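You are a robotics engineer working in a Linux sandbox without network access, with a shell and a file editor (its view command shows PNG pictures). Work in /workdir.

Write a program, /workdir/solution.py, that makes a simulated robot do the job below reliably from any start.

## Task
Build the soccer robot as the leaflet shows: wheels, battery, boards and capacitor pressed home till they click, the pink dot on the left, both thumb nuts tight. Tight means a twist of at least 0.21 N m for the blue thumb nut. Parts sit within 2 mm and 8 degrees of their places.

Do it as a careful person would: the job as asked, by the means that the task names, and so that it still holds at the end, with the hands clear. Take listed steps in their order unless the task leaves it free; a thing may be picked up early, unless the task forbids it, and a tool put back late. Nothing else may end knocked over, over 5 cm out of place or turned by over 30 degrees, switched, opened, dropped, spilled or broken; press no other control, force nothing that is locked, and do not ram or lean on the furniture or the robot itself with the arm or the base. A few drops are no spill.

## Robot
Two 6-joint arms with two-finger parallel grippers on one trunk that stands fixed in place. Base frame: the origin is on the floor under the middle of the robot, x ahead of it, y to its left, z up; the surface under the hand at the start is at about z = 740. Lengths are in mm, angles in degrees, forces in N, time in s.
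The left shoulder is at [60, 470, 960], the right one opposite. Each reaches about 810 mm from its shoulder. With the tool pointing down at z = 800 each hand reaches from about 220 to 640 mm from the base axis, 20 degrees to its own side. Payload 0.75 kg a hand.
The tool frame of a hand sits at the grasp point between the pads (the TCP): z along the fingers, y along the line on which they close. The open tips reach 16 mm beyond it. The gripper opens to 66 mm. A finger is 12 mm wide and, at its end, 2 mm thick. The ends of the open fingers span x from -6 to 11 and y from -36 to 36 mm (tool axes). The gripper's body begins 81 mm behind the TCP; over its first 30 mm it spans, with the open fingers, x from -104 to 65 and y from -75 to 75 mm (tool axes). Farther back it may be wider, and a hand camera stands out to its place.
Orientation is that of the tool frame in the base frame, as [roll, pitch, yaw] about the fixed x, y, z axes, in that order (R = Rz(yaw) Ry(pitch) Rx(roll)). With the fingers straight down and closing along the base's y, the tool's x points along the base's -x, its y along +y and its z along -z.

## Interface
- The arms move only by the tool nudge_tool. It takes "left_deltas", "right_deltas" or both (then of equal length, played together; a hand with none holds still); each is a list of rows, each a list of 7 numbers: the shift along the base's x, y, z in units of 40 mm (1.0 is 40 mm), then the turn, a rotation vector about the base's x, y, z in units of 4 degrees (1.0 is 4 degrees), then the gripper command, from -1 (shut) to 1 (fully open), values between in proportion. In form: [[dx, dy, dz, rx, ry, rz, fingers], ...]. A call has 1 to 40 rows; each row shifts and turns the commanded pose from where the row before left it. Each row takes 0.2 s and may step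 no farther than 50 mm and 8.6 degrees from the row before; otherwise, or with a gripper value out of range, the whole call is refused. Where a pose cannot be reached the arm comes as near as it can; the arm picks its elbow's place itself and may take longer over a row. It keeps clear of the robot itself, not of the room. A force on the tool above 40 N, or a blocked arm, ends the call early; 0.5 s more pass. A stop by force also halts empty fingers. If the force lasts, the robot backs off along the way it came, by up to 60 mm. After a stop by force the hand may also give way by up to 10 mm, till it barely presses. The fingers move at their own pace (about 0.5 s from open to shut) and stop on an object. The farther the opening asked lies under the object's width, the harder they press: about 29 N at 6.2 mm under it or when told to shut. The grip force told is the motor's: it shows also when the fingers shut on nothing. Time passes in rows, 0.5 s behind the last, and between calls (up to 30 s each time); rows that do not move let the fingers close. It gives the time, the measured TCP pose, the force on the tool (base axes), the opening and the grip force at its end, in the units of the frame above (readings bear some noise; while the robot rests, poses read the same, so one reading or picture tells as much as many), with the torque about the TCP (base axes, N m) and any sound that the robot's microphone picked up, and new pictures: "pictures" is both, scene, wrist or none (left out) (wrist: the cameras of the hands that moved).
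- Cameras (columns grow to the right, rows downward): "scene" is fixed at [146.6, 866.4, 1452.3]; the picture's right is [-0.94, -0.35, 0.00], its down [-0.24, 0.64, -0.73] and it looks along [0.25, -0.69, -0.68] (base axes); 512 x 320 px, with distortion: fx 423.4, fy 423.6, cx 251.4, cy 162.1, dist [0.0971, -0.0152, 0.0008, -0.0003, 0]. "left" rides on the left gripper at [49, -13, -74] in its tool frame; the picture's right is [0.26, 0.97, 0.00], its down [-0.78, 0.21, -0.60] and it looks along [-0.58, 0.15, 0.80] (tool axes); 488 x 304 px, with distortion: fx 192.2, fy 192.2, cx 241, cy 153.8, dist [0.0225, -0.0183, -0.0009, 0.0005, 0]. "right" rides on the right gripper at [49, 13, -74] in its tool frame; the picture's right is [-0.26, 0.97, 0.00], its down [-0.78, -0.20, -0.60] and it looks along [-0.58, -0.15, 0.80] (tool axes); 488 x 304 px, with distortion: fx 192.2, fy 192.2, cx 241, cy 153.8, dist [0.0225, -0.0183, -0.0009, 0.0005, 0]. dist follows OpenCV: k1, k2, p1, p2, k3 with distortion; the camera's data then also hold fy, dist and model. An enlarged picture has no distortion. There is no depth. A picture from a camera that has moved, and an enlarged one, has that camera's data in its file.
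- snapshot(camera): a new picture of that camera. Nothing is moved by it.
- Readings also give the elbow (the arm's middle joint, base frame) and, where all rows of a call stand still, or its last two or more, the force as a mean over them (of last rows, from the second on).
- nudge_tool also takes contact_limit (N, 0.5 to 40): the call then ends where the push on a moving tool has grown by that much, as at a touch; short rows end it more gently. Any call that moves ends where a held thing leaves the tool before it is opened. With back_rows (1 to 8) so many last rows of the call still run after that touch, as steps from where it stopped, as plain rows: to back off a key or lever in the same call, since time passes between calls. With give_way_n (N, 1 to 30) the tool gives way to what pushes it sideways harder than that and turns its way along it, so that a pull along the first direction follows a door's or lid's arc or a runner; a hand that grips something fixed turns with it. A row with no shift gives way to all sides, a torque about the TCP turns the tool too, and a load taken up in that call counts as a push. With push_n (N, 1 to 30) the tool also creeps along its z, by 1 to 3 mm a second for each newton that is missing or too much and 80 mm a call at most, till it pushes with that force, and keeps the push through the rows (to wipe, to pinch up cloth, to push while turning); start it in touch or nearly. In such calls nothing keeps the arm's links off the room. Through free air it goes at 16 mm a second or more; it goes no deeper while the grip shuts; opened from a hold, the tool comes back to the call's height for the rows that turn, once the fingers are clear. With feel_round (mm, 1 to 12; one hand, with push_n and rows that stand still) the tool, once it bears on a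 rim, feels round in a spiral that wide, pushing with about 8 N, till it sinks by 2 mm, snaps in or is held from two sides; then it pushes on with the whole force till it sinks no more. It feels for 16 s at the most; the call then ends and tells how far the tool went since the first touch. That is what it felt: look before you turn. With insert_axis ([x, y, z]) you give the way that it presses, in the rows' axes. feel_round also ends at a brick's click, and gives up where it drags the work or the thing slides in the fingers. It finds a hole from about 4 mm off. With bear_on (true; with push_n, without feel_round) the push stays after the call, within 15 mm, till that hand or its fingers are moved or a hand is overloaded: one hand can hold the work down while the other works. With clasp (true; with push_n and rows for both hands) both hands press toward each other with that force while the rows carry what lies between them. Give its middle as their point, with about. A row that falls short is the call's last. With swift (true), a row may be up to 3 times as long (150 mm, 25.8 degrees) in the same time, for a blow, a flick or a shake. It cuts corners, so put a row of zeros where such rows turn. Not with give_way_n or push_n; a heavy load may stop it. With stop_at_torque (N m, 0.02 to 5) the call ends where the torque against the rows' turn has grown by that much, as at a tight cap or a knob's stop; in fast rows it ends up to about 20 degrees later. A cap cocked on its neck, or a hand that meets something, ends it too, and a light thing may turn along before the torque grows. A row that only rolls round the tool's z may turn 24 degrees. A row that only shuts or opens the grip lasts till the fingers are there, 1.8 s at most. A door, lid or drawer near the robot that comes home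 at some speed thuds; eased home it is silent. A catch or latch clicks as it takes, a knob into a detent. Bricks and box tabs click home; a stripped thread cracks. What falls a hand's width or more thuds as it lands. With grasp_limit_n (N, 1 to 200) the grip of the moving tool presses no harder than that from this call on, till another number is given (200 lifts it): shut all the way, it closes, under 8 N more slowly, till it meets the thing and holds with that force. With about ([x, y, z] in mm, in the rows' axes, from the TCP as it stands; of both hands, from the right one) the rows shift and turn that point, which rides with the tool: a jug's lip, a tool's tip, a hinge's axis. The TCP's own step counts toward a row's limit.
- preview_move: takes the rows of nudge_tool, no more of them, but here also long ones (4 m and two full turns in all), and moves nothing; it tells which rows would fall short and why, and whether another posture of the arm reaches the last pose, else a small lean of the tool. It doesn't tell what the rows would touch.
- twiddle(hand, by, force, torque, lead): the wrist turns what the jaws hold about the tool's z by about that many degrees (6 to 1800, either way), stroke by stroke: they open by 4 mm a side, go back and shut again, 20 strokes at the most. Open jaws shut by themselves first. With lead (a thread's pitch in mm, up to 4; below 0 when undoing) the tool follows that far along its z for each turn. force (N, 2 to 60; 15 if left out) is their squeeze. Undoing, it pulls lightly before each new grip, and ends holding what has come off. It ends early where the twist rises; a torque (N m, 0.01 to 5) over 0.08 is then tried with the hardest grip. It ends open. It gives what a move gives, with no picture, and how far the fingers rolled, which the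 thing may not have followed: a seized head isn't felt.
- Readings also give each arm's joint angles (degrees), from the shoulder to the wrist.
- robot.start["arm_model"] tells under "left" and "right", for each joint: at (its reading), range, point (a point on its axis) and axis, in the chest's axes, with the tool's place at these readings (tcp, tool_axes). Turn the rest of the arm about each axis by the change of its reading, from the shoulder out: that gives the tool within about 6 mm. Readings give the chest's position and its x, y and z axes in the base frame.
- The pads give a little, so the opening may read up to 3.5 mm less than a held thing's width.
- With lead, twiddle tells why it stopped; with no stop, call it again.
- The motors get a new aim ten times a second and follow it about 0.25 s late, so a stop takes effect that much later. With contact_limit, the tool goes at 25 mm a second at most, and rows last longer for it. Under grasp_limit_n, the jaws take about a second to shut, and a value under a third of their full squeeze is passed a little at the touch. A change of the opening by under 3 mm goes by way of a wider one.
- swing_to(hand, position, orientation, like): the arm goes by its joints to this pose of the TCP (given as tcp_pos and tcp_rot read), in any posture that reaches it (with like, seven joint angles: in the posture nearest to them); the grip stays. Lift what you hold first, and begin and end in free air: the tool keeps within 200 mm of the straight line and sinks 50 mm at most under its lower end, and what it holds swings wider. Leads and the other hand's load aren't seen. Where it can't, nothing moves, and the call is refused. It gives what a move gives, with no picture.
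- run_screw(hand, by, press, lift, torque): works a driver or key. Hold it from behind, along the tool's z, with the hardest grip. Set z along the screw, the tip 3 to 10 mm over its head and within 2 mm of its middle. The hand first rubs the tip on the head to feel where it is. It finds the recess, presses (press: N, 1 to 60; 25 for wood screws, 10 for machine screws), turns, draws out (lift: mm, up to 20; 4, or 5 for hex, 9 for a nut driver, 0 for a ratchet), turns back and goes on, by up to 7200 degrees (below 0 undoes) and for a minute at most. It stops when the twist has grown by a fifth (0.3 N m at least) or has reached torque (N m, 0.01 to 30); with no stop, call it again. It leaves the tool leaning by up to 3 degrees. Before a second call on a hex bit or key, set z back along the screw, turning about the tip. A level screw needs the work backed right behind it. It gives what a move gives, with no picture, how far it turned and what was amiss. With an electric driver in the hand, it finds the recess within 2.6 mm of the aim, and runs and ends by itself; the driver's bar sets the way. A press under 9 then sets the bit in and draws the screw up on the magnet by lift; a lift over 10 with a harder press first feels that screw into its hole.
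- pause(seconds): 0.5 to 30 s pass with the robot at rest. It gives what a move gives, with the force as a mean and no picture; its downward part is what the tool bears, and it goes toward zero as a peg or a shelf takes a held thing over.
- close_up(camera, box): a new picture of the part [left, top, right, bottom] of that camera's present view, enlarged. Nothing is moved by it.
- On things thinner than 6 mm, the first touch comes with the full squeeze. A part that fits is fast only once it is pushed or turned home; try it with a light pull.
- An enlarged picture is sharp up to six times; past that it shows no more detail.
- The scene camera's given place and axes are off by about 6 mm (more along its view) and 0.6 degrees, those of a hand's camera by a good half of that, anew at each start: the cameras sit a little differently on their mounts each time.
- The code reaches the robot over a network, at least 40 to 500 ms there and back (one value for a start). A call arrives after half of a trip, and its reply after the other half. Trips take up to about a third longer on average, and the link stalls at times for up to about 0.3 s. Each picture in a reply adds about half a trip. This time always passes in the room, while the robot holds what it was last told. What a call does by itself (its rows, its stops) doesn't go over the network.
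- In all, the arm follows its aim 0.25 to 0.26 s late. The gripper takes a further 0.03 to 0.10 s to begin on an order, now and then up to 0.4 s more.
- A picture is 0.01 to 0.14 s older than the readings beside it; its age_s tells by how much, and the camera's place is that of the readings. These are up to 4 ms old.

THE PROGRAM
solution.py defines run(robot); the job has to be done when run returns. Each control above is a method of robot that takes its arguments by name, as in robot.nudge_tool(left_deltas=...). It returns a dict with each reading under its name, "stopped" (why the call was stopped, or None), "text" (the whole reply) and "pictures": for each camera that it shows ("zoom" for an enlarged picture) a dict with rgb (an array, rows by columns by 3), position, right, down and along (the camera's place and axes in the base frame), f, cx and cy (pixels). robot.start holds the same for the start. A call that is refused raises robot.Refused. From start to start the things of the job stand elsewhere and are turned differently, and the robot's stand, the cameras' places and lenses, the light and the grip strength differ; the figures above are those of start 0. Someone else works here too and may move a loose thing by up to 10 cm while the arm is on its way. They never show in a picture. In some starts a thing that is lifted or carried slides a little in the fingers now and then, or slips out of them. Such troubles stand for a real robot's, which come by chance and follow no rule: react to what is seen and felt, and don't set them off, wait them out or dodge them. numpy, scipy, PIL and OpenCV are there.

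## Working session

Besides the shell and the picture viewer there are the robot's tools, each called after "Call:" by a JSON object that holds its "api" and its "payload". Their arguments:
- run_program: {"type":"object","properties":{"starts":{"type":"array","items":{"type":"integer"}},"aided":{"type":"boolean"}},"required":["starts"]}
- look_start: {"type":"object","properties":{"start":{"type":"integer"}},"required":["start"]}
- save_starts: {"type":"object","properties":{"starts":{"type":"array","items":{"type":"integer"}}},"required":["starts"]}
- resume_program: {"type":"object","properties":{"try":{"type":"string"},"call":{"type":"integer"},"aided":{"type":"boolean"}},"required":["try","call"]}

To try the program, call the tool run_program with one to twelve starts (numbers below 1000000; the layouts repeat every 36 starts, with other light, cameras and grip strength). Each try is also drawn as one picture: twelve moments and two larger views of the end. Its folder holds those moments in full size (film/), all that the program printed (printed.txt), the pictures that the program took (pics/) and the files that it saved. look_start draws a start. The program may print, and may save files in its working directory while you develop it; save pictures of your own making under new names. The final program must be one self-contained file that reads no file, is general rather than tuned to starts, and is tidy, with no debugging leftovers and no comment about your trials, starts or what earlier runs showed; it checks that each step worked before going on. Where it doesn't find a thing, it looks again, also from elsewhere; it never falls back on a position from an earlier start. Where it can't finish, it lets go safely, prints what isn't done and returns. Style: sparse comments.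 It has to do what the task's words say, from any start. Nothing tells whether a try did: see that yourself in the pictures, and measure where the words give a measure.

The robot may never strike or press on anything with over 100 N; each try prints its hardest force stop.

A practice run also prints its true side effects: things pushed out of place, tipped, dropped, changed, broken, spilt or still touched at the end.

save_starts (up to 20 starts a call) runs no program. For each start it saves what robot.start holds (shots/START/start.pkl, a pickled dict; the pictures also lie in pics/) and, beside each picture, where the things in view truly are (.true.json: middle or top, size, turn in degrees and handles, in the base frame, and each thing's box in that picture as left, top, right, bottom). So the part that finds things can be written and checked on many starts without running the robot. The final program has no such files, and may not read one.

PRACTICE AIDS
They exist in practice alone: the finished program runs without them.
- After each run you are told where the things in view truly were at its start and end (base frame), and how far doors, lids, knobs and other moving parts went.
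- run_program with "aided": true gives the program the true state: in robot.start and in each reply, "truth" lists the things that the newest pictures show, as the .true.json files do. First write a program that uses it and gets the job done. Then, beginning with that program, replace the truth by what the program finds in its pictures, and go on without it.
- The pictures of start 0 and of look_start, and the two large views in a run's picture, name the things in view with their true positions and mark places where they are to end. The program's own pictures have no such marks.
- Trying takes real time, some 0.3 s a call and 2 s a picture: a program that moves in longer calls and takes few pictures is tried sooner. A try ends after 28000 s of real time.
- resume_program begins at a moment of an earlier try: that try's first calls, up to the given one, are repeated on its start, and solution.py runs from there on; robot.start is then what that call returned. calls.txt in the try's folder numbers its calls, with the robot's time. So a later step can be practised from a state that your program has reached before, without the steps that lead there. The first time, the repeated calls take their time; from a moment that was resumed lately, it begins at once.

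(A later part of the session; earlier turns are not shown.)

```bash
cd /workdir; sed -n 1,420p dev/job.py
```

```text
# ---------------------------------------------------------------- the work

# Places (x, y, z), yaw and tilt of the left hand from which its camera takes in the table; the last four are spares.
OVERVIEWS = ((330, 530, 1070, -90, 0), (330, 460, 1070, -120, -20), (555, 390, 1070, -120, -20), (555, 530, 1070, -90, -10),
             (465, 180, 1020, 30, -20), (330, 180, 1070, -30, -10), (375, 250, 1070, -90, -20),
             (510, 250, 1070, 60, 12), (240, 180, 1070, 0, 12), (300, 330, 1000, -30, 0), (450, 400, 1000, 0, 0))
CLICKS = ('wheel', 'battery', 'capacitor', 'blue', 'red')
LANDMARKS = ('motor', 'deck', 'solenoid', 'battery', 'bar')
# Twists (N m) on a thumb nut: one that shows that it is down, the least that is asked, and one that leaves no doubt.
SEATED, TIGHT, FIRM = 0.13, 0.21, 0.33
# How far short of its seat a part that does not click may be let go.
LET_GO = {'solenoid': 4, 'motor': 9, 'deck': 12, 'spacer': 45, 'bar': 10, 'nut': 6}


class Lost(Trouble):
    """The part is not in the hand, or not where it was."""


class Missing(Trouble):
    """Trying again cannot help."""


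class Shifted(Trouble):
    """The chassis is not where it was."""


def overview_pose(side, spot):
    x, y, z, yaw, tilt = spot
    k = 1 if side == 'left' else -1
    return pose((x, k * y, z), turn(Z * k * yaw) @ turn(-Y * tilt) @ DOWN)


def box_round(thing, T=None, margin=0.):
    shape = thing.kind.shape
    corners = np.array(np.meshgrid(*np.c_[shape.lo - margin, shape.hi + margin])).reshape(3, -1).T
    return apply(thing.T if T is None else T, corners)


def in_place(thing, T, doubt):
    off = misfit(thing.kind, thing.T, T)
    return np.linalg.norm(off[:3] * (1, 1, 0.3 if thing.kind.name == 'nut' else 1)) < 1.3 + 0.7 * doubt and np.linalg.norm(off[3:]) < 4 + 2 * doubt


def bias(view, p):
    """Covariance of what no fit can tell: edges that lie a little off the model's put a thing nearer or farther."""
    sight = np.r_[p - view.T[:3, 3], 0, 0, 0]
    return spread([0.25] * 6) + np.outer(sight, sight) / 110 ** 2


class Job:
    def __init__(self, robot):
        self.robot, self.world, self.searches, self.just_found = robot, World(), [], False
        self.troubles = Trouble, robot.Refused, ValueError
        self.arms = {side: Arm(robot, side) for side in SIDES}
        for side in SIDES:
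            self.arms[side].partner = self.arms[OTHER[side]]

    # ---- moving

    def route(self, arm, goal):
        """Joint readings that lead to the goal clear of everything, lifted as far as that takes."""
        world, side, other = self.world, arm.side, arm.partner
        points = np.vstack(world.around(SHOULDER[side], 1100, world.carried))
        tall = thin(points[points[:, 2] > TABLE + 60], 20)
        borne = apply(other.T @ inv(other.hold.grip), other.held.kind.points) if other.held else points[:0]
        points = thin(np.vstack([points, borne, apply(other.T, gripper(other.side, 66).points)]), 7)
        bodies = [(gripper(side, opened(max(arm.width, 33 * arm.grip + 33), 1)), EYE)]
        if arm.held:
            bodies.append((arm.held.kind.bounds, inv(arm.hold.grip)))

        def room(q):
            T = fk(side, q + arm.offsets)
            near = points[np.abs(points - T[:3, 3]).max(1) < 270]
            gaps = [min(clearance(shape, T @ H, near), apply(T @ H, shape.tips)[:, 2].min() - TABLE) for shape, H in bodies]
            return min(*gaps, limb_gap(side, q, tall), arms_gap(side, q + arm.offsets, other.side, other.q + other.offsets) / 3)

        ends = np.array([arm.q, goal])
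        apart = np.abs(np.diff(ends, axis=0)[0]) @ (8, 8, 5, 3, 3, 1.2)
        s = (1 - np.cos(np.linspace(0, np.pi, int(apart / 45) + 4)))[:, None] / 2
        floor = np.minimum(10, np.minimum(room(arm.q) - 1 + s * apart / 12, room(goal) - 1 + (1 - s) * apart / 12))[:, 0]
        best = -np.inf, None
        for lift, draw in ((0, 0), (30, 0), (70, 0), (120, 30), (180, 80), (120, 150), (250, 150)):
            path = ends[0] + s * (ends[1] - ends[0])
            if lift:
                u = np.linspace(0, 1, len(s))
                for k in range(1, len(s) - 1):
                    path[k, :3] = raised(side, path[k], *np.multiply((lift, draw), min(1, 3.5 * u[k], 3.5 - 3.5 * u[k])))
            gap = min(room(q) - f for q, f in zip(path[1:-1], floor[1:-1]))
            best = max(best, (gap, path), key=lambda b: b[0])
            if gap >= 0:
                break
        trace('route', side, best[0], lift, len(s))
        if best[0] < -6:
            raise Trouble('no free way for the %s arm' % side)
        return best[1][1:]

    def travel(self, arm, G):
        q = arm.aim(G)
        if np.isnan(q).any():
            raise Trouble('a pose is out of reach')
        if arm.adrift:
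            arm.anchor()
        arm.follow(self.route(arm, q))
        self.check(arm)
        if np.linalg.norm(arm.miss(G) / (9, 9, 9, 1.3, 1.3, 1.3)) > 1:
            trace('note', 'anchoring', arm.miss(G))
            arm.anchor()
            arm.follow([q])
            self.check(arm)

    def check(self, arm):
        stopped, thing = arm.reply['stopped'], arm.held
        if arm.way_out and 'snap' in arm.heard:
            return
        if thing and (arm.width < max(arm.hold.width - 9, 0.4 * arm.hold.width - 1.5) or 'left the tool' in str(stopped) and arm.width < arm.hold.width - 1):
            self.drop(arm)
        if stopped:
            raise Trouble('the %s arm was stopped: %s' % (arm.side, stopped))

    def drop(self, arm):
        thing, arm.held = arm.held, None
        self.world.lose(thing, arm.T[:3, 3])
        raise Lost('the %s slipped out' % thing.kind.name)

    def rest(self, arm):
        k = 1 if arm.side == 'left' else -1
        if k * arm.T[1, 3] < 420 or arm.T[2, 3] < 930:
            self.travel(arm, pose((380, 470 * k, 980), DOWN))

    # ---- seeing

    def scenery(self, view, *without):
        things = [(t.kind.shape, t.T) for t in self.world.things if t not in without and t is not self.world.carried]
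        for arm in self.arms.values():
            things.append((fingers_shape(round(arm.width, 1)), view.tool if arm is view.arm else arm.T))
            if arm is not view.arm:
                things.append((palm(arm.side), arm.T))
            if arm.held and arm.held not in without:
                things.append((arm.held.kind.shape, arm.T @ inv(arm.hold.grip)))
        eye, ahead = view.T[:3, 3], view.rays(view.size / 2)
        cone = np.arctan(np.linalg.norm(view.size) / 2 / view.f)
        return [(shape, T) for shape, T in things for to in [apply(T, shape.mid) - eye]
                if np.arccos(unit(to) @ ahead) < cone + np.arcsin(min(1, shape.radius / np.linalg.norm(to)))]

    def find(self, view, thing, slack, hunt, T=None, fix=EYE):
        """Like locate, for a part that is looked for at T, with the rest of the scene moved by fix."""
        T = thing.T if T is None else T
        others = [(shape, U if U is view.tool else fix @ U) for shape, U in self.scenery(view, thing)]
        found, share, cov = locate(view, thing.kind.shape, T, others, slack, hunt, spins=(0, 7.5, -7.5) if thing.kind.name == 'wheel' else (0,))
        trace('find', view, [(thing.kind.shape, found)], others, share, found, T, cov)
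        return found, share, cov

    def sight(self, view, fix=EYE, *without):
        """The correction that lays the assembly as it is known on the one in this picture, or None, and its covariance."""
        chassis = self.world.chassis
        riders = [t for t in self.world.things if t.fitted and t.kind.name in LANDMARKS and t not in without]
        others = [(shape, U if U is view.tool else fix @ U) for shape, U in self.scenery(view, chassis, *riders)]
        T, share, cov = locate(view, chassis.kind.shape, fix @ chassis.T, others, (2, 2, 2, .6, .6, .8), 9,
                               [(t.kind.shape, inv(chassis.T) @ t.T) for t in riders])
        trace('sight', view, [(t.kind.shape, T @ inv(chassis.T) @ t.T) for t in (chassis, *riders)], others, share, T, chassis.T, cov)
        return T @ inv(chassis.T) if share > 0.6 else None, cov

    def grope(self, arm, view, tool, fix=EYE, doubt=0):
        """Look for the held part where the hand at tool should have it. It may have swung between the pads."""
        thing, T, pads = arm.held, tool @ inv(arm.hold.grip), apply(tool, (PAD, 0, TIP - 4))
        lever = carried(np.eye(3), apply(T, thing.kind.shape.mid) - pads)
        slack = lever @ spread((1.5, .4, 1.5, 1, 4, 1), tool) @ lever.T + spread((0, 0, 0, 0, 0, 5 * (thing.kind.name == 'capacitor')), T) + doubt
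        best = T, 0.35, slack
        for swung in (0, 10, -10, 22, -22, 38, -38):
            found = self.find(view, thing, slack, 8, nudged(T, np.r_[0, 0, 0, swung * tool[:3, 1]], pads), fix)
            if found[1] > best[1] + 0.07:
                best = found
            if best[1] > 0.6:
                break
        return best

    def feel(self, arm, view, fix=EYE):
        """Measure how the part sits in the hand. Gives the covariance of that."""
        T, share, cov = self.grope(arm, view, view.tool, fix)
        arm.hold = arm.hold._replace(grip=inv(T) @ view.tool)
        if share < 0.4 and arm.width < 1:
            self.drop(arm)
        return cov

    def viewpoints(self, point, tilts, distance):
        """Arm, tool pose and direction of view for the easy poses from which a free hand sees this point."""
        points = thin(np.vstack(self.world.around(point, 500)), 8)
        for arm in (a for a in self.arms.values() if not a.held):
            for yaw, tilt, roll in np.array(np.meshgrid(range(-120, 121, 20), tilts, (0, 60, -60))).reshape(3, -1).T:
                G = self.view_pose(arm, point, yaw, tilt, roll, distance)
                q, eye = ik(arm.side, G), (G @ arm.camera)[:3, 3]
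                if strain(q) < 4 and G[2, 3] > TABLE + 60 and clearance(gripper(arm.side, 66), G, points) > 11 and limb_gap(arm.side, q, points) > 15:
                    way, along = unit(point - eye), (point - points) @ unit(point - eye)
                    blocked = ((np.linalg.norm(np.cross(points - point, way), axis=1) < 14) & (along > 35)).sum()
                    yield strain(q) / 3 + abs(roll) / 90 + min(blocked, 12) / 3, arm, G, way

    def glances(self, point, radius, tilts, distance, count):
        """Close pictures of a place from directions as different as can be had."""
        options, ways = list(self.viewpoints(point, tilts, distance)), []
        while options and len(ways) < count:
            _, arm, G, way = min(options, key=lambda o: o[0] + 6 * max([o[3] @ w for w in ways], default=0))
            options = [o for o in options if o[3] @ way < 0.94]
            try:
                self.rest(arm.partner)
                arm.grip = 1.
                self.travel(arm, G)
            except Lost:
                raise
            except Trouble:
                continue
            ways.append(way)
            arm.send([arm.cmd])
            yield arm.look(point + radius * np.vstack([np.eye(3), -np.eye(3)]))

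    def study(self, thing):
        """Take a closer look at a part whose pose is in doubt."""
        world, name = self.world, thing.kind.name
        views = list(self.glances(thing.centre, thing.kind.shape.radius + 14, (30, 45, 60), 230, 4 if name == 'capacitor' else 3))
        others = [t for t in world.things if t is not thing]
        T, share, _ = confirm(views, others, thing.kind, thing.T, (4, 4, 3, 3, 3, 5))
        found = detect(views, others, name, 1, thing.centre[2] > TABLE + 42, most=10) + [Thing(thing.kind, *settled(thing.kind, T), share)]
        found = max((t for t in found if np.linalg.norm(t.centre - thing.centre) < 30), key=lambda t: t.surety)
        trace('note', 'studied', name, len(views), '%.2f %.2f' % (share, found.surety), misfit(found.kind, thing.T, found.T))
        if found.surety > 0.5:
            thing.T, thing.slack = found.T, found.slack
        if name == 'capacitor':
            thing.T, thing.slack = keyed(views, others, thing.T), (*thing.slack[:5], 1 if thing.T[2, 2] > 0.9 else 4)
        thing.studied = True
        if found.surety <= 0.5 and len(views) > 1:
            world.lose(thing, thing.centre)
            world.doubted[name] = [thing] if found.surety > 0.3 else []
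            raise Lost('the %s is not where it was' % name)

    def search(self, name):
        """Look for missing parts of a kind, first round where one was last known. A doubtful sighting counts only if there is no other."""
        world, views, doubted = self.world, [], self.world.doubted.pop(name, [])
        near = np.r_[world.last_seen.get(name, world.chassis.centre)[:2], TABLE]

        def remoteness(option):
            p = apply(inv(overview_pose(*option) @ self.arms[option[0]].camera), near)
            return np.linalg.norm(p) + 500 * np.linalg.norm(np.maximum(np.abs(p[:2] / max(p[2], 1) - (0, -0.5)) - (0.9, 0.15), 0))
        for side, spot in sorted(((side, spot) for side in SIDES for spot in OVERVIEWS), key=remoteness):
            views.append(self.overview(side, spot))
            found = detect(views[-8:], world.things + doubted, name, world.missing(name), True, views[-2:], 12) if len(views) > 1 else []
            found = [t for t in found if t.surety > 0.7 - 0.025 * len(views)]
            if found:
                trace('note', 'refound', name, len(views), *[(t.centre, round(t.surety, 2), t.T[2, :3]) for t in found])
                world.things += found
                taken = cKDTree(np.vstack([apply(t.T, t.kind.points) for t in found]))
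                world.clutter = world.clutter[taken.query(world.clutter)[0] > 10]
                return
        world.things += doubted

    def relocate(self):
        """Find the chassis anew, with all that is on it."""
        world, chassis = self.world, self.world.chassis
        built = [t for t in world.things if t.fitted]
        for arm in self.arms.values():
            self.rest(arm)
        for view in self.glances(chassis.centre, 125, (20, 35), 290, 3):
            riders = [(t.kind.shape, inv(chassis.T) @ t.T) for t in built if t.kind.name in LANDMARKS]
            T, share, _ = locate(view, chassis.kind.shape, chassis.T, self.scenery(view, *built), (8, 8, 4, 3, 3, 4), 35, riders, (0, 8, -8, 16, -16))
            trace('note', 'relocated', share, misfit(chassis.kind, chassis.T, T))
            if share > 0.6:
                move = T @ inv(chassis.T)
                for t in built:
                    t.T = move @ t.T
                self.just_found = True
                return

    # ---- taking

    def take(self, thing, hold):
        arm, kind = self.arms[hold.side], thing.kind
        self.rest(arm.partner)
        G = hold.part @ hold.grip
        arm.grip = 1.
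        thing.failed.append(hold)
        self.travel(arm, back(G, STANDOFF))
        for distance, slack in ((22, thing.slack), (0, np.multiply(thing.slack, (.4, .4, .6, .7, .7, .4)))):
            T, share, _ = self.find(arm.look(box_round(thing, margin=3 * slack[0])), thing, slack, 3 * slack[0])
            if share < 0.45:
                self.world.lose(thing, thing.centre)
                raise Lost('the %s is not where it was' % kind.name)
            G, thing.T = nudged(G, misfit(kind, thing.T, T), thing.centre), T
            arm.grip = opened(hold.width) / 33 - 1
            arm.line(back(G, distance), pace=10)
            self.check(arm)
        if np.linalg.norm(arm.miss(G)[:3]) < 9:
            arm.settle(G, 1.8, tries=2)
        if np.linalg.norm(arm.miss(G)[:3]) > 4.5:
            tips = gripper(arm.side, opened(hold.width)).points
            self.world.clutter = np.vstack([self.world.clutter, apply(arm.T @ pose(4 * Z), tips[tips[:, 2] > 5])])
            arm.adrift = True
            raise Trouble('something keeps the hand from the %s' % kind.name)
        arm.fingers(0)
        trace('note', 'gripped', kind.name, arm.width, hold.width, arm.miss(G))
        if abs(arm.width - hold.width + 1.5) > 4.5:
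            thing.studied, thing.surety = False, 0
            raise Trouble('the %s is not in the grip' % kind.name)
        arm.held = self.world.carried = thing
        aligning = np.degrees(np.cross(thing.T[:3, :3] @ hold.grip[:3, 1], G[:3, 1]))
        aligning -= thing.T[:3, 2] * (aligning @ thing.T[:3, 2]) * (kind.name == 'capacitor')
        T = nudged(thing.T, np.r_[0, 0, 0, aligning], apply(G, (PAD, 0, TIP - 4)))
        arm.hold = hold._replace(grip=inv(T) @ G @ pose(apply(inv(G), arm.T[:3, 3]) * (1, 0, 1)))
        (way, stroke), thing.exit = thing.exit, (Z, 37)
        thing.failed.pop()
        arm.line(pose(way * (stroke + 8)) @ arm.T, pace=10, free=False)
        self.check(arm)
        self.feel(arm, arm.look(box_round(thing, arm.T @ inv(arm.hold.grip), 6)))

    def hand_over(self, giver, taker_hold):
        thing, taker = giver.held, self.arms[taker_hold.side]
        cost, T = meeting(self.world, thing.kind, giver.hold, taker_hold, True)
        thing.failed.append(taker_hold)
        if T is None:
            raise Trouble('the hands cannot meet')
        self.rest(taker)
        self.travel(giver, T @ giver.hold.grip)
        taker.grip = 1.
        self.travel(taker, back(T @ taker_hold.grip, STANDOFF))
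        view = giver.look(box_round(thing, T, 10))
        view.on_table = False
        self.feel(giver, view)
        T = giver.T @ inv(giver.hold.grip)
        for distance, slack in ((22, (3, 3, 3, 1.2, 1.2, 1.2)), (0, (1.2, 1.2, 1.2, 1, 1, 1))):
            view = taker.look(box_round(thing, T, 20))
            view.on_table = False
            hand = fingers_shape(round(giver.width, 1))
            others = [(s, U) for s, U in self.scenery(view, thing) if s is not hand or U is view.tool]
            found, share, cov = locate(view, thing.kind.shape, T, others, slack, 12, [(hand, giver.hold.grip)], good=0.6)
            trace('meet', view, [(thing.kind.shape, found), (hand, found @ giver.hold.grip)], others, share, found, T, cov)
            if share > 0.4:
                T = found
            taker.grip = opened(taker_hold.width) / 33 - 1
            taker.line(back(T @ taker_hold.grip, distance), pace=10)
            self.check(taker)
        taker.settle(T @ taker_hold.grip, 1.5, tries=2)
        taker.fingers(0)
        trace('note', 'taken', taker.width, taker_hold.width, taker.miss(T @ taker_hold.grip))
        if abs(taker.width - taker_hold.width + 1.5) > 4.5:
            raise Trouble('the %s did not change hands' % thing.kind.name)
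        giver.fingers(opened(giver.hold.width, 9))
        taker.held, taker.hold, giver.held = thing, thing.failed.pop(), None
        giver.line(back(giver.T, STANDOFF), pace=10)
        self.rest(giver)
        view = taker.look(box_round(thing, taker.T @ inv(taker_hold.grip), 6))
        view.on_table = False
        self.feel(taker, view)

    # ---- putting

    def promise(self, arm, T, camera, doubt):
        """The covariance that is left of doubt about the held part at T once it and the assembly have been seen from there."""
        part, centre = (arm.held.kind.shape, T), apply(T, arm.held.kind.shape.mid)
        view = View(dict(rgb=np.zeros((304, 488, 3)), f=500, cx=244, cy=402, position=camera[:3, 3],
                         **dict(zip(('right', 'down', 'along'), camera[:3, :3].T))))
        built = [t for t in self.world.things if t.fitted]
        scene = [part, (gripper(arm.side, round(arm.width)), T @ arm.hold.grip), *((t.kind.shape, t.T) for t in built)]
        cov = bias(view, centre)
        for group in ([0], [k for k, t in enumerate(built, 2) if t.kind.name in ('chassis', 'deck')]):
            H = np.eye(6) / 400
            for k in group:
                e = Edges(view, *scene[k], scene[:k] + scene[k + 1:], 8, 60)
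                if len(e.P) > 5:
                    W, _, across = e.place(scene[k][1])
                    J = edge_rows(view, W, across, centre)
                    H = H + 0.5 * J.T @ (J * e.weight[:, None])
            cov = cov + np.linalg.inv(H)
        return np.linalg.inv(np.linalg.inv(doubt) + np.linalg.inv(cov))

    def lookouts(self, arm, seat, goal, doubt):
        """Poses of the free hand from which its camera sees what the hand's own cannot, the best first."""
        kind, watcher, entry = arm.held.kind, arm.partner, pose(goal.way * (goal.stroke + 12)) @ seat
        point = apply(entry, kind.shape.mid) - goal.way * (kind.lead + 60 * (kind.name == 'deck'))
        tip = carried(np.eye(3), -goal.way * kind.lead)
        tip = np.vstack([(np.eye(3) - 0.8 * np.outer(goal.way, goal.way)) @ tip[:3],
                         max(0.15, kind.shape.radius / 80 - 0.5) * (np.eye(3) - kind.round * np.outer(seat[:3, 2], seat[:3, 2])) @ tip[3:]])
        postures = [ik(arm.side, U) for U in (arm.T, seat @ arm.hold.grip, back(seat @ arm.hold.grip, STANDOFF))]
        spots = [(cost + distance / 120, V, sight * distance) for distance in np.add((190, 245, 300), max(kind.shape.radius - 35, 0))
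                 for cost, _, V, sight in self.viewpoints(point, (35, 50, 62), distance)]
        options = []
        for cost, V, sight in sorted(spots, key=lambda s: s[0]):
            if options and cost + 2.5 > min(o[0] for o in options):
                break
            q = ik(watcher.side, V)
            if all(unit(sight) @ unit(o[2]) < 0.98 for o in options) and all(arms_gap(watcher.side, q, arm.side, r) > 27 for r in postures) and limb_gap(
                    arm.side, postures[0], np.linspace(point - sight, point, 12)) > 15:
                options.append((cost + 5 * np.sqrt(np.trace(tip @ self.promise(arm, entry, V @ watcher.camera, doubt) @ tip.T)), V, sight, cost))
        trace('note', 'watch', len(options), np.sqrt(np.trace(tip @ doubt @ tip.T)), *[(round(o[3], 1), round((o[0] - o[3]) / 5, 1), o[2].round()) for o in sorted(options, key=lambda o: o[0])[:1]])
        return [o[1] for o in sorted(options, key=lambda o: o[0])]

    def watch(self, arm, seat, goal, fixes):
        """Bring the free hand's camera to bear on the seat as well, if there is a way."""
        for V in self.lookouts(arm, seat, goal, self.aim_at(arm, seat, goal, fixes)[2])[:3]:
            try:
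                self.travel(arm.partner, V)
            except Trouble:
                continue
            arm.partner.send([arm.partner.cmd])
            fixes[arm.partner] = EYE, None
            return

    def glimpse(self, arm, eye, seat, fixes):
        """A picture of the held part and its seat, and the covariance (about the part) with which this eye knows the chassis, or None."""
        thing, T = arm.held, arm.T @ inv(arm.hold.grip)
        centre = apply(T, thing.kind.shape.mid)
        view = eye.look(np.vstack([box_round(thing, T, 5), box_round(thing, seat, 38)]))
        fix, cov = self.sight(view, fixes[eye][0])
        if fix is not None:
            fixes[eye] = fix, cov
        elif fixes[eye][1] is None:
            return view, None
        else:
            cov = fixes[eye][1] + spread((.5, .5, .5, .2, .2, .3))
        lever = carried(np.eye(3), centre - self.world.chassis.centre)
        return view, 2 * lever @ cov @ lever.T + bias(view, centre)
```

```bash
cd /workdir; sed -n 420,886p dev/job.py
```

```text
    def aim_at(self, arm, seat, goal, fixes):
        """Look at the part and its seat with the cameras in fixes. Gives the tool's pose at the seat, the part's leading point and the covariance."""
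        kind, way, watcher = arm.held.kind, goal.way, arm.partner
        view, own = self.glimpse(arm, arm, seat, fixes)
        in_hand = 2 * self.feel(arm, view, fixes[arm][0])
        doubt = in_hand + (spread((2, 2, 2, .6, .6, 1)) if own is None else own)
        tool = inv(fixes[arm][0]) @ arm.T
        T = tool @ inv(arm.hold.grip)
        view, other = self.glimpse(arm, watcher, seat, fixes) if watcher in fixes else (None, None)
        if other is not None:
            fix = fixes[watcher][0]
            seen, share, cov = self.grope(arm, view, fix @ tool, fix, spread((2.5, 2.5, 2.5, 1, 1, 1)))
            if share > 0.45:
                centre, gain = apply(T, kind.shape.mid), np.linalg.inv(doubt + 2 * cov + other)
                news = misfit(kind, T, inv(fix) @ seen)
                trace('note', 'news', news, news @ gain @ news, in_hand @ gain @ news)
                arm.hold = arm.hold._replace(grip=inv(nudged(T, in_hand @ gain @ news, centre)) @ tool)
                T, doubt = nudged(T, doubt @ gain @ news, centre), doubt - doubt @ gain @ doubt
        elif own is None and watcher in fixes and not self.just_found:
            raise Shifted('the chassis is not where it was')
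        height = np.clip(-misfit(kind, T, seat)[:3] @ way, 0, goal.stroke)
        miss = misfit(kind, T, pose(way * height) @ seat)
        trace('note', 'aim', miss, np.sqrt(np.diag(doubt)))
        G = pose(-way * height) @ nudged(arm.T, miss, apply(arm.T @ inv(arm.hold.grip), kind.shape.mid))
        return G, apply(inv(arm.hold.grip), kind.shape.mid) - kind.lead * way @ arm.T[:3, :3], doubt

    def approach(self, arm, seat, goal, fixes):
        """Bring the part just before its seat, in one direction, so that the joints' friction does not turn round."""
        way, aside = goal.way, np.zeros(3)
        for attempt in range(3):
            for height in (12, 6, 2.5):
                if height > 3:
                    G, lead, _ = self.aim_at(arm, seat, goal, fixes)
                arm.creep(pose(way * (goal.stroke + height) + aside) @ G, lead, way)
                self.check(arm)
                off = arm.miss(G, lead)[:3]
                left, off = -off @ way, off - way * (off @ way)
                aside = np.clip(aside + 0.35 * off * (height < 10), -1.5, 1.5)
                trace('note', 'near', left - goal.stroke, off, arm.miss(G, lead)[3:], arm.force)
                if left < goal.stroke + 3.5 and height < 10:
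                    break
            if np.linalg.norm(off) < 1.4 + 0.4 * attempt or attempt == 2:
                return pose(aside) @ G, lead
            arm.line(pose(way * (goal.stroke + 19)) @ G, pace=8)

    def slide(self, arm, G, lead, goal, rocks=()):
        """Lead the part toward its seat, rocking it by these amounts where it catches."""
        way, rocks, lag, idle = goal.way, list(rocks), 4.5, arm.force @ goal.way
        left = aim = -arm.miss(G, lead)[:3] @ way
        while left > -1 and 'snap' not in arm.heard:
            step = 2.5 if left > goal.stroke - 8 or left < 8 or left - aim > 2 else min(9, left - 5)
            aim = max(min(aim, left) - step, left - max(step, lag), -4)
            arm.creep(pose(way * aim) @ G, lead, way, free=False)
            was, left = left, -arm.miss(G, lead)[:3] @ way
            trace('note', 'down', aim, left, arm.miss(pose(way * left) @ G, lead), arm.force, arm.heard)
            self.check(arm)
            if was - left < 0.9 and (left - aim > lag - 1.3 or aim == -4):
                if arm.force @ way < idle + 2 and lag < 7 and aim > -4:
                    lag += 2
                    continue
                if left < (LET_GO['motor'] - 1 if arm.held.kind.name == 'motor' else 2.5) or not rocks:
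                    return
                arm.rock(pose(way * aim) @ G, lead, way, rocks.pop(0))
                left = -arm.miss(G, lead)[:3] @ way
                trace('note', 'rocked', left, arm.miss(pose(way * left) @ G, lead), arm.force, arm.heard)
                self.check(arm)

    def release(self, arm):
        arm.relax()
        arm.fingers(opened(arm.hold.width, 5))
        arm.held = self.world.carried = None
        arm.line(back(arm.T, 30), pace=8, free=False)
        arm.grip = 1.
        arm.line(pose(Z * 15) @ back(arm.T, 20))

    def insert(self, arm, seat, goal, fixes):
        """Try to bring the held part home. Tells whether it is far enough in to be let go."""
        name, way, left = arm.held.kind.name, goal.way, np.inf
        G, lead = self.approach(arm, seat, goal, fixes)
        for rocks in ([1.3], [2.2], [1.5], []):
            self.slide(arm, G, lead, goal, rocks)
            if 'snap' in arm.heard:
                return True
            G, lead, _ = self.aim_at(arm, seat, goal, fixes)
            was, left = left, -arm.miss(G, lead)[:3] @ way
            trace('note', 'left', left, arm.miss(pose(way * left) @ G, lead), arm.force, arm.heard)
            if np.linalg.norm(arm.miss(G)[3:]) > 7:
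                return left < LET_GO.get(name, 0)
            if left < (goal.stroke - 5 if name in CLICKS else LET_GO[name] if name == 'motor' else 1.5) or left > was - 0.8:
                break
        if name not in CLICKS or left > goal.stroke - 4 or np.linalg.norm(np.cross(arm.miss(G, lead)[:3], way)) > 3.5:
            return left < LET_GO.get(name, 0)
        for force in range(6, 13 if name == 'wheel' else 25, 3):
            arm.push(G, -way * force, lead)
            trace('note', 'push', force, arm.miss(G, lead), arm.force, arm.heard, arm.reply['stopped'])
            self.check(arm)
            if 'snap' in arm.heard:
                return True
        arm.relax()
        return 'snap' in arm.heard

    def put(self, arm, goal):
        thing, way, name = arm.held, goal.way, arm.held.kind.name
        place = min((Station(self.world, arm.side, thing, goal, arm.hold, askew).best(0) for askew in (False, True)), key=lambda h: h.cost)
        thing.failed.append(arm.hold)
        if not np.isfinite(place.cost):
            raise Trouble('the %s cannot be put on its place with this grip' % name)
        self.rest(arm.partner)
        poses = [pose(way * (goal.stroke + height)) @ place.part @ arm.hold.grip for height in (32, 21)]
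        self.travel(arm, min(poses, key=lambda G: strain(ik(arm.side, G)) // 3 if np.isfinite(strain(ik(arm.side, G))) else np.inf))
        arm.heard = ''
        if not goal.final:
            self.feel(arm, arm.look(box_round(thing, arm.T @ inv(arm.hold.grip), 8)))
            G = place.part @ arm.hold.grip
            arm.line(pose(way * goal.stroke) @ G, pace=8)
            self.slide(arm, pose(-2 * way) @ G, np.zeros(3), goal)
            thing.T, thing.slack, thing.failed = place.part, (4, 4, 1.5, .5, .5, 5), []
            return self.release(arm)
        above = pose(way * (goal.stroke + 21)) @ place.part
        arm.line(above @ arm.hold.grip, pace=8)
        self.check(arm)
        fixes = {arm: (EYE, None)}
        self.watch(arm, place.part, goal, fixes)
        arm.way_out = way, apply(above, thing.kind.shape.mid)
        for twist, lift in ((0, 0.4), (4, 1.2), (-4, 0), (8, 0.8), (-8, 0))[:5 if name == 'capacitor' else 3]:
            if self.insert(arm, pose(Z * lift * (name == 'wheel')) @ place.part @ spin(Z, twist * (name == 'capacitor')), goal, fixes):
                break
            self.withdraw(arm)
        else:
            raise Trouble('the %s does not go in' % name)
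        snapped, arm.way_out, self.just_found = 'snap' in arm.heard, None, False
        thing.T, thing.fitted = goal.T, True
        self.release(arm)
        self.verify(thing, goal, list(fixes)[::-1], snapped)

    def withdraw(self, arm):
        """Draw the held part straight back out of its seat."""
        way, clear = arm.way_out
        if arm.adrift:
            arm.relax()
        gap = (clear - apply(arm.T @ inv(arm.hold.grip), arm.held.kind.shape.mid)) @ way
        arm.line(pose(way * max(gap, 2)) @ arm.T, pace=6, free=False)
        self.check(arm)
        if arm.adrift:
            arm.anchor()

    def measure(self, thing, first, within):
        """Where a fitted part truly is, from as many sides as it takes to know it that well; None if it is not seen."""
        T, cov, seen = thing.T, spread((2, 2, 3, 3, 3, 3)), False
        for view in itertools.chain(first, self.glances(thing.centre, thing.kind.shape.radius + 45, (45, 60), 230, 3)):
            fix, _ = self.sight(view, EYE, thing)
            if fix is not None:
                found, share, tight = self.find(view, thing, cov, 10, fix @ T, fix)
                if share > 0.5:
                    T, cov, seen = inv(fix) @ found, tight + spread([0.25] * 6), True
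                    trace('note', 'after', misfit(thing.kind, thing.T, T), np.sqrt(np.diag(cov)))
                    if cov[2, 2] < within ** 2 and in_place(thing, T, within):
                        break
        return T if seen else None

    def verify(self, thing, goal, eyes, snapped):
        """Make sure that the part has stayed in its place; if not, count it as loose again."""
        name, within = thing.kind.name, 2 if snapped or thing.kind.name == 'nut' else 0.7
        T = self.measure(thing, (eye.look(box_round(thing, margin=35)) for eye in eyes), within)
        if snapped if T is None else in_place(thing, T, within):
            return
        thing.fitted = False
        if T is None:
            self.world.lose(thing, thing.centre)
            raise Lost('the %s is not in its place' % name)
        thing.T, thing.slack, thing.exit = T, (2, 2, 2, 2, 2, 2), (goal.way, goal.stroke + 12)
        raise Trouble('the %s does not sit in its place' % name)

    # ---- getting on

    def back_off(self, arm):
        """Open the fingers and draw them away from whatever is between them."""
        arm.relax()
        arm.fingers(opened(max(arm.width, 33 * arm.grip + 25), 8), grasp_limit_n=200)
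        arm.line(back(arm.T, 35), pace=8, free=False)
        arm.grip = 1.
        arm.line(pose(Z * 20) @ back(arm.T, 10), free=False)

    def recover(self, trouble):
        """Bring the hands back into free air after a step has failed."""
        trace('note', 'TROUBLE', trouble)
        for arm in sorted(self.arms.values(), key=lambda a: a.held is not None):
            try:
                if arm.held and arm.way_out:
                    self.withdraw(arm)
                elif not arm.held and (arm.grip < 1 or arm.reply['stopped']):
                    self.back_off(arm)
            except Trouble:
                arm.anchor()
            arm.way_out = None
        if isinstance(trouble, Shifted):
            self.relocate()

    def next_way(self, name):
        world = self.world
        arm = next((a for a in self.arms.values() if a.held), None)
        if arm:
            way = choose(world, [arm.held], world.goals(name), arm.hold) if arm.held.kind.name == name else NO_WAY
            return way if way.thing else set_down(world, arm.held, arm.hold)
        if not world.loose(name) and self.searches.count(name) < 5:
            self.searches.append(name)
            self.search(name)
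        if not world.loose(name):
            raise Missing('the %s is nowhere to be seen' % name)
        for thing in world.loose(name):
            if not thing.studied and (name in SOCKETS or thing.surety < 0.62):
                self.study(thing)
        way = choose(world, world.loose(name), world.goals(name))
        if way.thing:
            return way
        wanted = np.array([t.centre for t in world.loose(name)] + [g.T[:3, 3] for g in world.goals(name)])
        for thing in sorted((t for t in world.things if not t.fitted), key=lambda t: np.linalg.norm(wanted - t.centre, axis=1).min())[:4]:
            way = aside(world, thing)
            if way.thing:
                return way
        raise Missing('there is no way to fit the %s' % name)

    def carry_out(self, way):
        trace('note', 'WAY', way.thing.kind.name, way.hold.side, way.cost, way.goal and way.goal.final, way.taker and way.taker.side, way.hold.grip[:3, 2:].T.ravel())
        arm = self.arms[way.hold.side]
        if not arm.held:
            self.take(way.thing, way.hold)
            if way.goal and not way.goal.final:
                self.put(arm, way.goal)
        elif way.taker:
            self.hand_over(arm, way.taker)
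        else:
            self.put(arm, way.goal)

    def persist(self, step, done, tries):
        """Repeat a step, recovering from what goes wrong in it, till it is done."""
        trouble = Trouble('it takes too many tries')
        for _ in range(tries):
            try:
                if done():
                    return
                step()
            except Missing:
                raise
            except self.troubles as error:
                trouble = error
                with suppress(*self.troubles):
                    self.recover(error)
        if not done():
            raise trouble

    def advance(self):
        """Make one move toward the first step of the leaflet that is not done."""
        slack = [t for t in self.world.things if t.fitted and t.kind.name == 'nut' and not t.tightened]
        if slack and not self.world.carried:
            return self.tighten(slack[0])
        self.carry_out(self.next_way(next(name for name in STEPS if self.world.goals(name))))

    def undone(self):
        """What is still to be done, one entry for each part."""
        todo = ['fit the ' + name for name in STEPS for _ in (self.world.goals if self.world.chassis else goals_of)(name)]
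        return todo + ['tighten the nut'] * (len(RODS) - sum(t.tightened for t in self.world.things))

    def build(self):
        while self.undone():
            left = len(self.undone())
            self.persist(self.advance, lambda: len(self.undone()) < left, 20)
            trace('step', self)

    def make_room(self):
        """Set aside the parts that the growing robot would run into or hem in."""
        world, todo = self.world, hemmed_in(self.world)
        trace('note', 'HEMMED', *[(t.kind.name, t.centre) for t in todo])

        def step():
            if world.carried:
                return self.put_away()
            thing = todo.pop()
            way = aside(world, thing) if thing in world.things else NO_WAY
            if way.thing:
                self.carry_out(way)
        self.persist(step, lambda: not todo and not world.carried, 4 + len(todo))

    # ---- tightening

    def close_on(self, arm, nut, start, fix):
        """Look how high the nut stands and bring the open fingers round it. Gives its frame for this arm, and the new fix."""
        view = arm.look(box_round(nut, margin=40))
        fix = next(f for f in (self.sight(view, fix, nut)[0], fix) if f is not None)
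        T, share, _ = self.find(view, nut, (1, 1, 2, .3, .3, .1), 4, fix @ nut.T, fix)
        if share < 0.4:
            T = fix @ nut.T
        nut.T = nut.T @ pose(Z * apply(inv(fix @ nut.T), T[:3, 3]))
        base = pose(T[:3, 3], nut.T[:3, :3])
        arm.settle(base @ start, 1.5, tries=1)
        if np.linalg.norm(arm.miss(base @ start)[:3]) > 3:
            trace('note', 'anchoring', arm.miss(base @ start))
            arm.anchor()
            arm.settle(base @ start, 1.5, tries=2)
        return base, fix

    def wring(self, arm, base, start, span, idle):
        """Turn on in short steps. Gives the angle turned, the greatest twist and whether the pads rode over the nut's corners."""
        angle, widths, twists, slipped = 0, [arm.width], [0], False
        while angle < span and max(twists) < FIRM and arm.width > widths[0] - 1.6:
            angle += 7.5 if twists[-1] < SEATED else 3.75
            arm.follow([arm.aim(base @ spin(Z, -angle) @ start)], free=False)
            self.check(arm)
            twists.append(arm.reply[arm.side + '_ft_torque'][2] - idle)
            widths.append(arm.width)
            if max(twists) > SEATED and (arm.width > min(widths) + 0.5 or arm.width < widths[0] - 1.3):
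                span, slipped = min(span, angle + 30), True
        trace('note', 'wrung', angle, np.ptp(widths), slipped, arm.reply[arm.side + '_grip_force'], (100 * np.array(twists)).round().astype(int))
        return angle, max(twists), slipped

    def tighten(self, nut):
        """Run the nut down its rod, stroke by stroke, and turn on till it holds against a good twist."""
        side, start, span = turning_stroke(self.world, nut)
        arm, fix, heights, idle, resisted = self.arms[side], EYE, [], [0.06], 0
        trace('note', 'stroke', side, span, start[:3, 2])
        self.rest(arm.partner)
        arm.grip = opened(28, 10) / 33 - 1
        self.travel(arm, pose(Z * 25) @ nut.T @ start)
        arm.line(nut.T @ start, pace=6)
        while resisted < (3 if nut.twist > TIGHT + 0.05 else 6):
            base, fix = self.close_on(arm, nut, start, fix)
            heights.append(apply(inv(self.world.chassis.T), nut.T[:3, 3])[2] - NUT_SEAT)
            if len(heights) > 70 or not resisted and len(heights) * span > 1400 and heights[-1] > heights[-int(1400 / span)] - 1.2:
                nut.fitted, nut.exit = heights[-1] < 3, (Z, 24)
                raise Trouble('the nut does not run down its thread')
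            before = arm.miss(base @ start)
            arm.fingers(0, grasp_limit_n=200 if heights[-1] < 1.1 else 15)
            if abs(arm.width - 26.3) > 2.5:
                self.back_off(arm)
                self.verify(nut, Goal(nut.T, Z, 10), [arm], False)
                raise Trouble('the nut is not in the grip')
            if heights[-1] < 1.1:
                angle, twist, slipped = self.wring(arm, base, start, span, np.median(idle))
                nut.twist, resisted = max(nut.twist, twist), resisted + (1.5 if twist >= FIRM else slipped)
            else:
                angle = span
                arm.follow([arm.aim(base @ spin(Z, -a, -Z * a / 360) @ start) for a in np.arange(7.5, span + 1, 7.5)], free=False)
                self.check(arm)
                idle.append(np.clip(arm.reply[side + '_ft_torque'][2], 0.03, 0.2))
            trace('note', 'turned', '%.2f' % heights[-1], before, arm.force, arm.reply[side + '_ft_torque'], arm.width, nut_truth(self))
            arm.fingers(opened(28, 10), grasp_limit_n=200)
            arm.follow([arm.aim(base @ spin(Z, -a, -Z * angle / 360) @ start) for a in np.linspace(angle, 0, int(angle / 8) + 2)[1:]])
            self.check(arm)
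        nut.tightened = True
        self.back_off(arm)

    # ---- getting to know the arms

    def view_pose(self, arm, point, yaw, tilt, roll, distance):
        """A tool pose that shows the point in the part of the picture that the fingers leave free."""
        out = point - SHOULDER[arm.side]
        R = turn(Z * (np.degrees(np.arctan2(out[1], out[0])) + yaw)) @ turn(-Y * tilt) @ DOWN @ turn(Z * roll)
        return pose(point - R @ apply(arm.camera, unit((0, -0.5, 1)) * distance), R)

    def overview(self, side, spot):
        arm = self.arms[side]
        self.rest(arm.partner)
        arm.grip = 1.
        self.travel(arm, overview_pose(side, spot))
        arm.send([arm.cmd])
        if arm.mount is arm.nominal:
            view = View(self.robot.close_up(camera=side, box=[120, 60, 360, 210])['pictures']['zoom'], arm.nominal)
            view.on_table = False
            T, share, cov = fit([view], fingers_shape(arm.width), EYE, slack=(5, 5, 5, .35, .35, .35), reach=8)
            trace('mount', view, [(fingers_shape(arm.width), T)], [], share, T, EYE, cov)
            if share > 0.6:
                arm.mount = inv(T) @ arm.nominal
        return arm.panorama()

    def gauge(self, view, sights, guess, rough):
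        """Add this sight of the chassis to those by which the arms' errors are known."""
        chassis, arm = self.world.chassis, view.arm
        others = [(fingers_shape(round(view.width, 1)), arm.place(view).tool)]
        T, share, cov = chassis.T, 0, None
        for a in (0, 6, -6, 12, -12) if rough else (0,):
            start = nudged(chassis.T, np.r_[0, 0, 0, 0, 0, a], chassis.centre)
            T, share, cov = max((T, share, cov), fit([view], chassis.kind.shape, start, others, (20, 20, 20, 4, 4, 4), 8, 45), key=lambda f: f[1])
            if share > 0.7:
                break
        trace('calib', view, [(chassis.kind.shape, T)], others, share, T, chassis.T, spread((9,) * 6) if cov is None else cov)
        if share > 0.55:
            sights.append((arm, view.q, inv(view.T) @ T, cov))
            chassis.T = calibrate(list(self.arms.values()), sights, chassis.T, guess)

    def calibrate(self, views, first):
        chassis, sights = self.world.chassis, []
        guess = chassis.T = pose((*chassis.T[:2, 3], TABLE + PLATE), turn(Z * rotvec(chassis.T)[2]))
        self.gauge(first, sights, guess, True)
        for arm in sorted(self.arms.values(), key=lambda a: a is not first.arm):
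            self.rest(arm.partner)
            for wish in ((0, 20, 0), (30, 40, 0), (0, 55, 30), (-30, 40, 0), (0, 25, -100), (0, 30, 140)):
                poses = (self.view_pose(arm, chassis.centre, wish[0] * f, wish[1] + more, wish[2], 270) for more in (0, 10, 20, 30) for f in (1, 0.6))
                G = next((G for G in poses if strain(ik(arm.side, G)) < 6), None)
                if G is not None:
                    self.travel(arm, G)
                    arm.send([arm.cmd])
                    rough = sum(s[0] is arm for s in sights) < 2
                    self.gauge(arm.look(box_round(chassis, margin=25 if rough else 0)), sights, guess, rough)
            if sum(s[0] is arm for s in sights) < 2:
                raise Trouble('the %s camera does not make out the chassis' % arm.side)
        for view in views:
            if view is not first and tinted(view.arm.place(view), box_round(chassis), 'finger').sum() < 3:
                self.gauge(view, sights, guess, False)
        for view in views:
            view.arm.place(view)

    def survey(self):
        """Look the table over, learn the arms' errors from the chassis and find the parts."""
        world, views = self.world, []
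        world.chassis, world.things = None, []
        for spots in (OVERVIEWS[:7], OVERVIEWS[7:]):
            views += [self.overview(side, spot) for side in SIDES for spot in spots]
            if world.chassis is None:
                first, T = spot_chassis(views)
                if first is None:
                    continue
                world.chassis = Thing(KINDS['chassis'], T)
                world.things, world.chassis.fitted = [world.chassis], True
                self.calibrate(views, first)
                world.meeting_point = np.array([50 + 0.6 * world.chassis.T[0, 3], 0, 950.])
            world.things = [world.chassis]
            for name, (count, *_) in MARKS.items():
                world.things += detect(views, world.things, name, count)
            world.clutter, world.bare = carve(views, world.things)
            if not any(world.missing(name) for name in MARKS) and min(t.surety for t in world.things) > 0.57:
                break
        if world.chassis is None:
            raise Trouble('the chassis is nowhere to be seen')
        trace('surveyed', self, views)

    # ---- the whole job

    def work(self):
        self.persist(self.survey, lambda: len(self.world.bare) > 0, 3)
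        self.make_room()
        self.build()

    def put_away(self):
        """Set down whatever a hand still holds."""
        for arm in self.arms.values():
            if arm.held:
                self.carry_out(set_down(self.world, arm.held, arm.hold))

    def finish(self):
        """Empty the hands and take them clear. Gives what is not done."""
        with suppress(*self.troubles):
            self.persist(self.put_away, lambda: not self.world.carried, 4)
        for arm in 2 * list(self.arms.values()):
            with suppress(*self.troubles):
                self.rest(arm)
        return self.undone() + ['tighten the nut further' for t in self.world.things if t.tightened and t.twist < TIGHT]


def run(robot):
    job = Job(robot)
    try:
        job.work()
    except Exception as error:
        print('Stopped:', error)
    left = job.finish()
    print('Not done: ' + ', '.join(left) if left else 'The soccer robot is built.')
```

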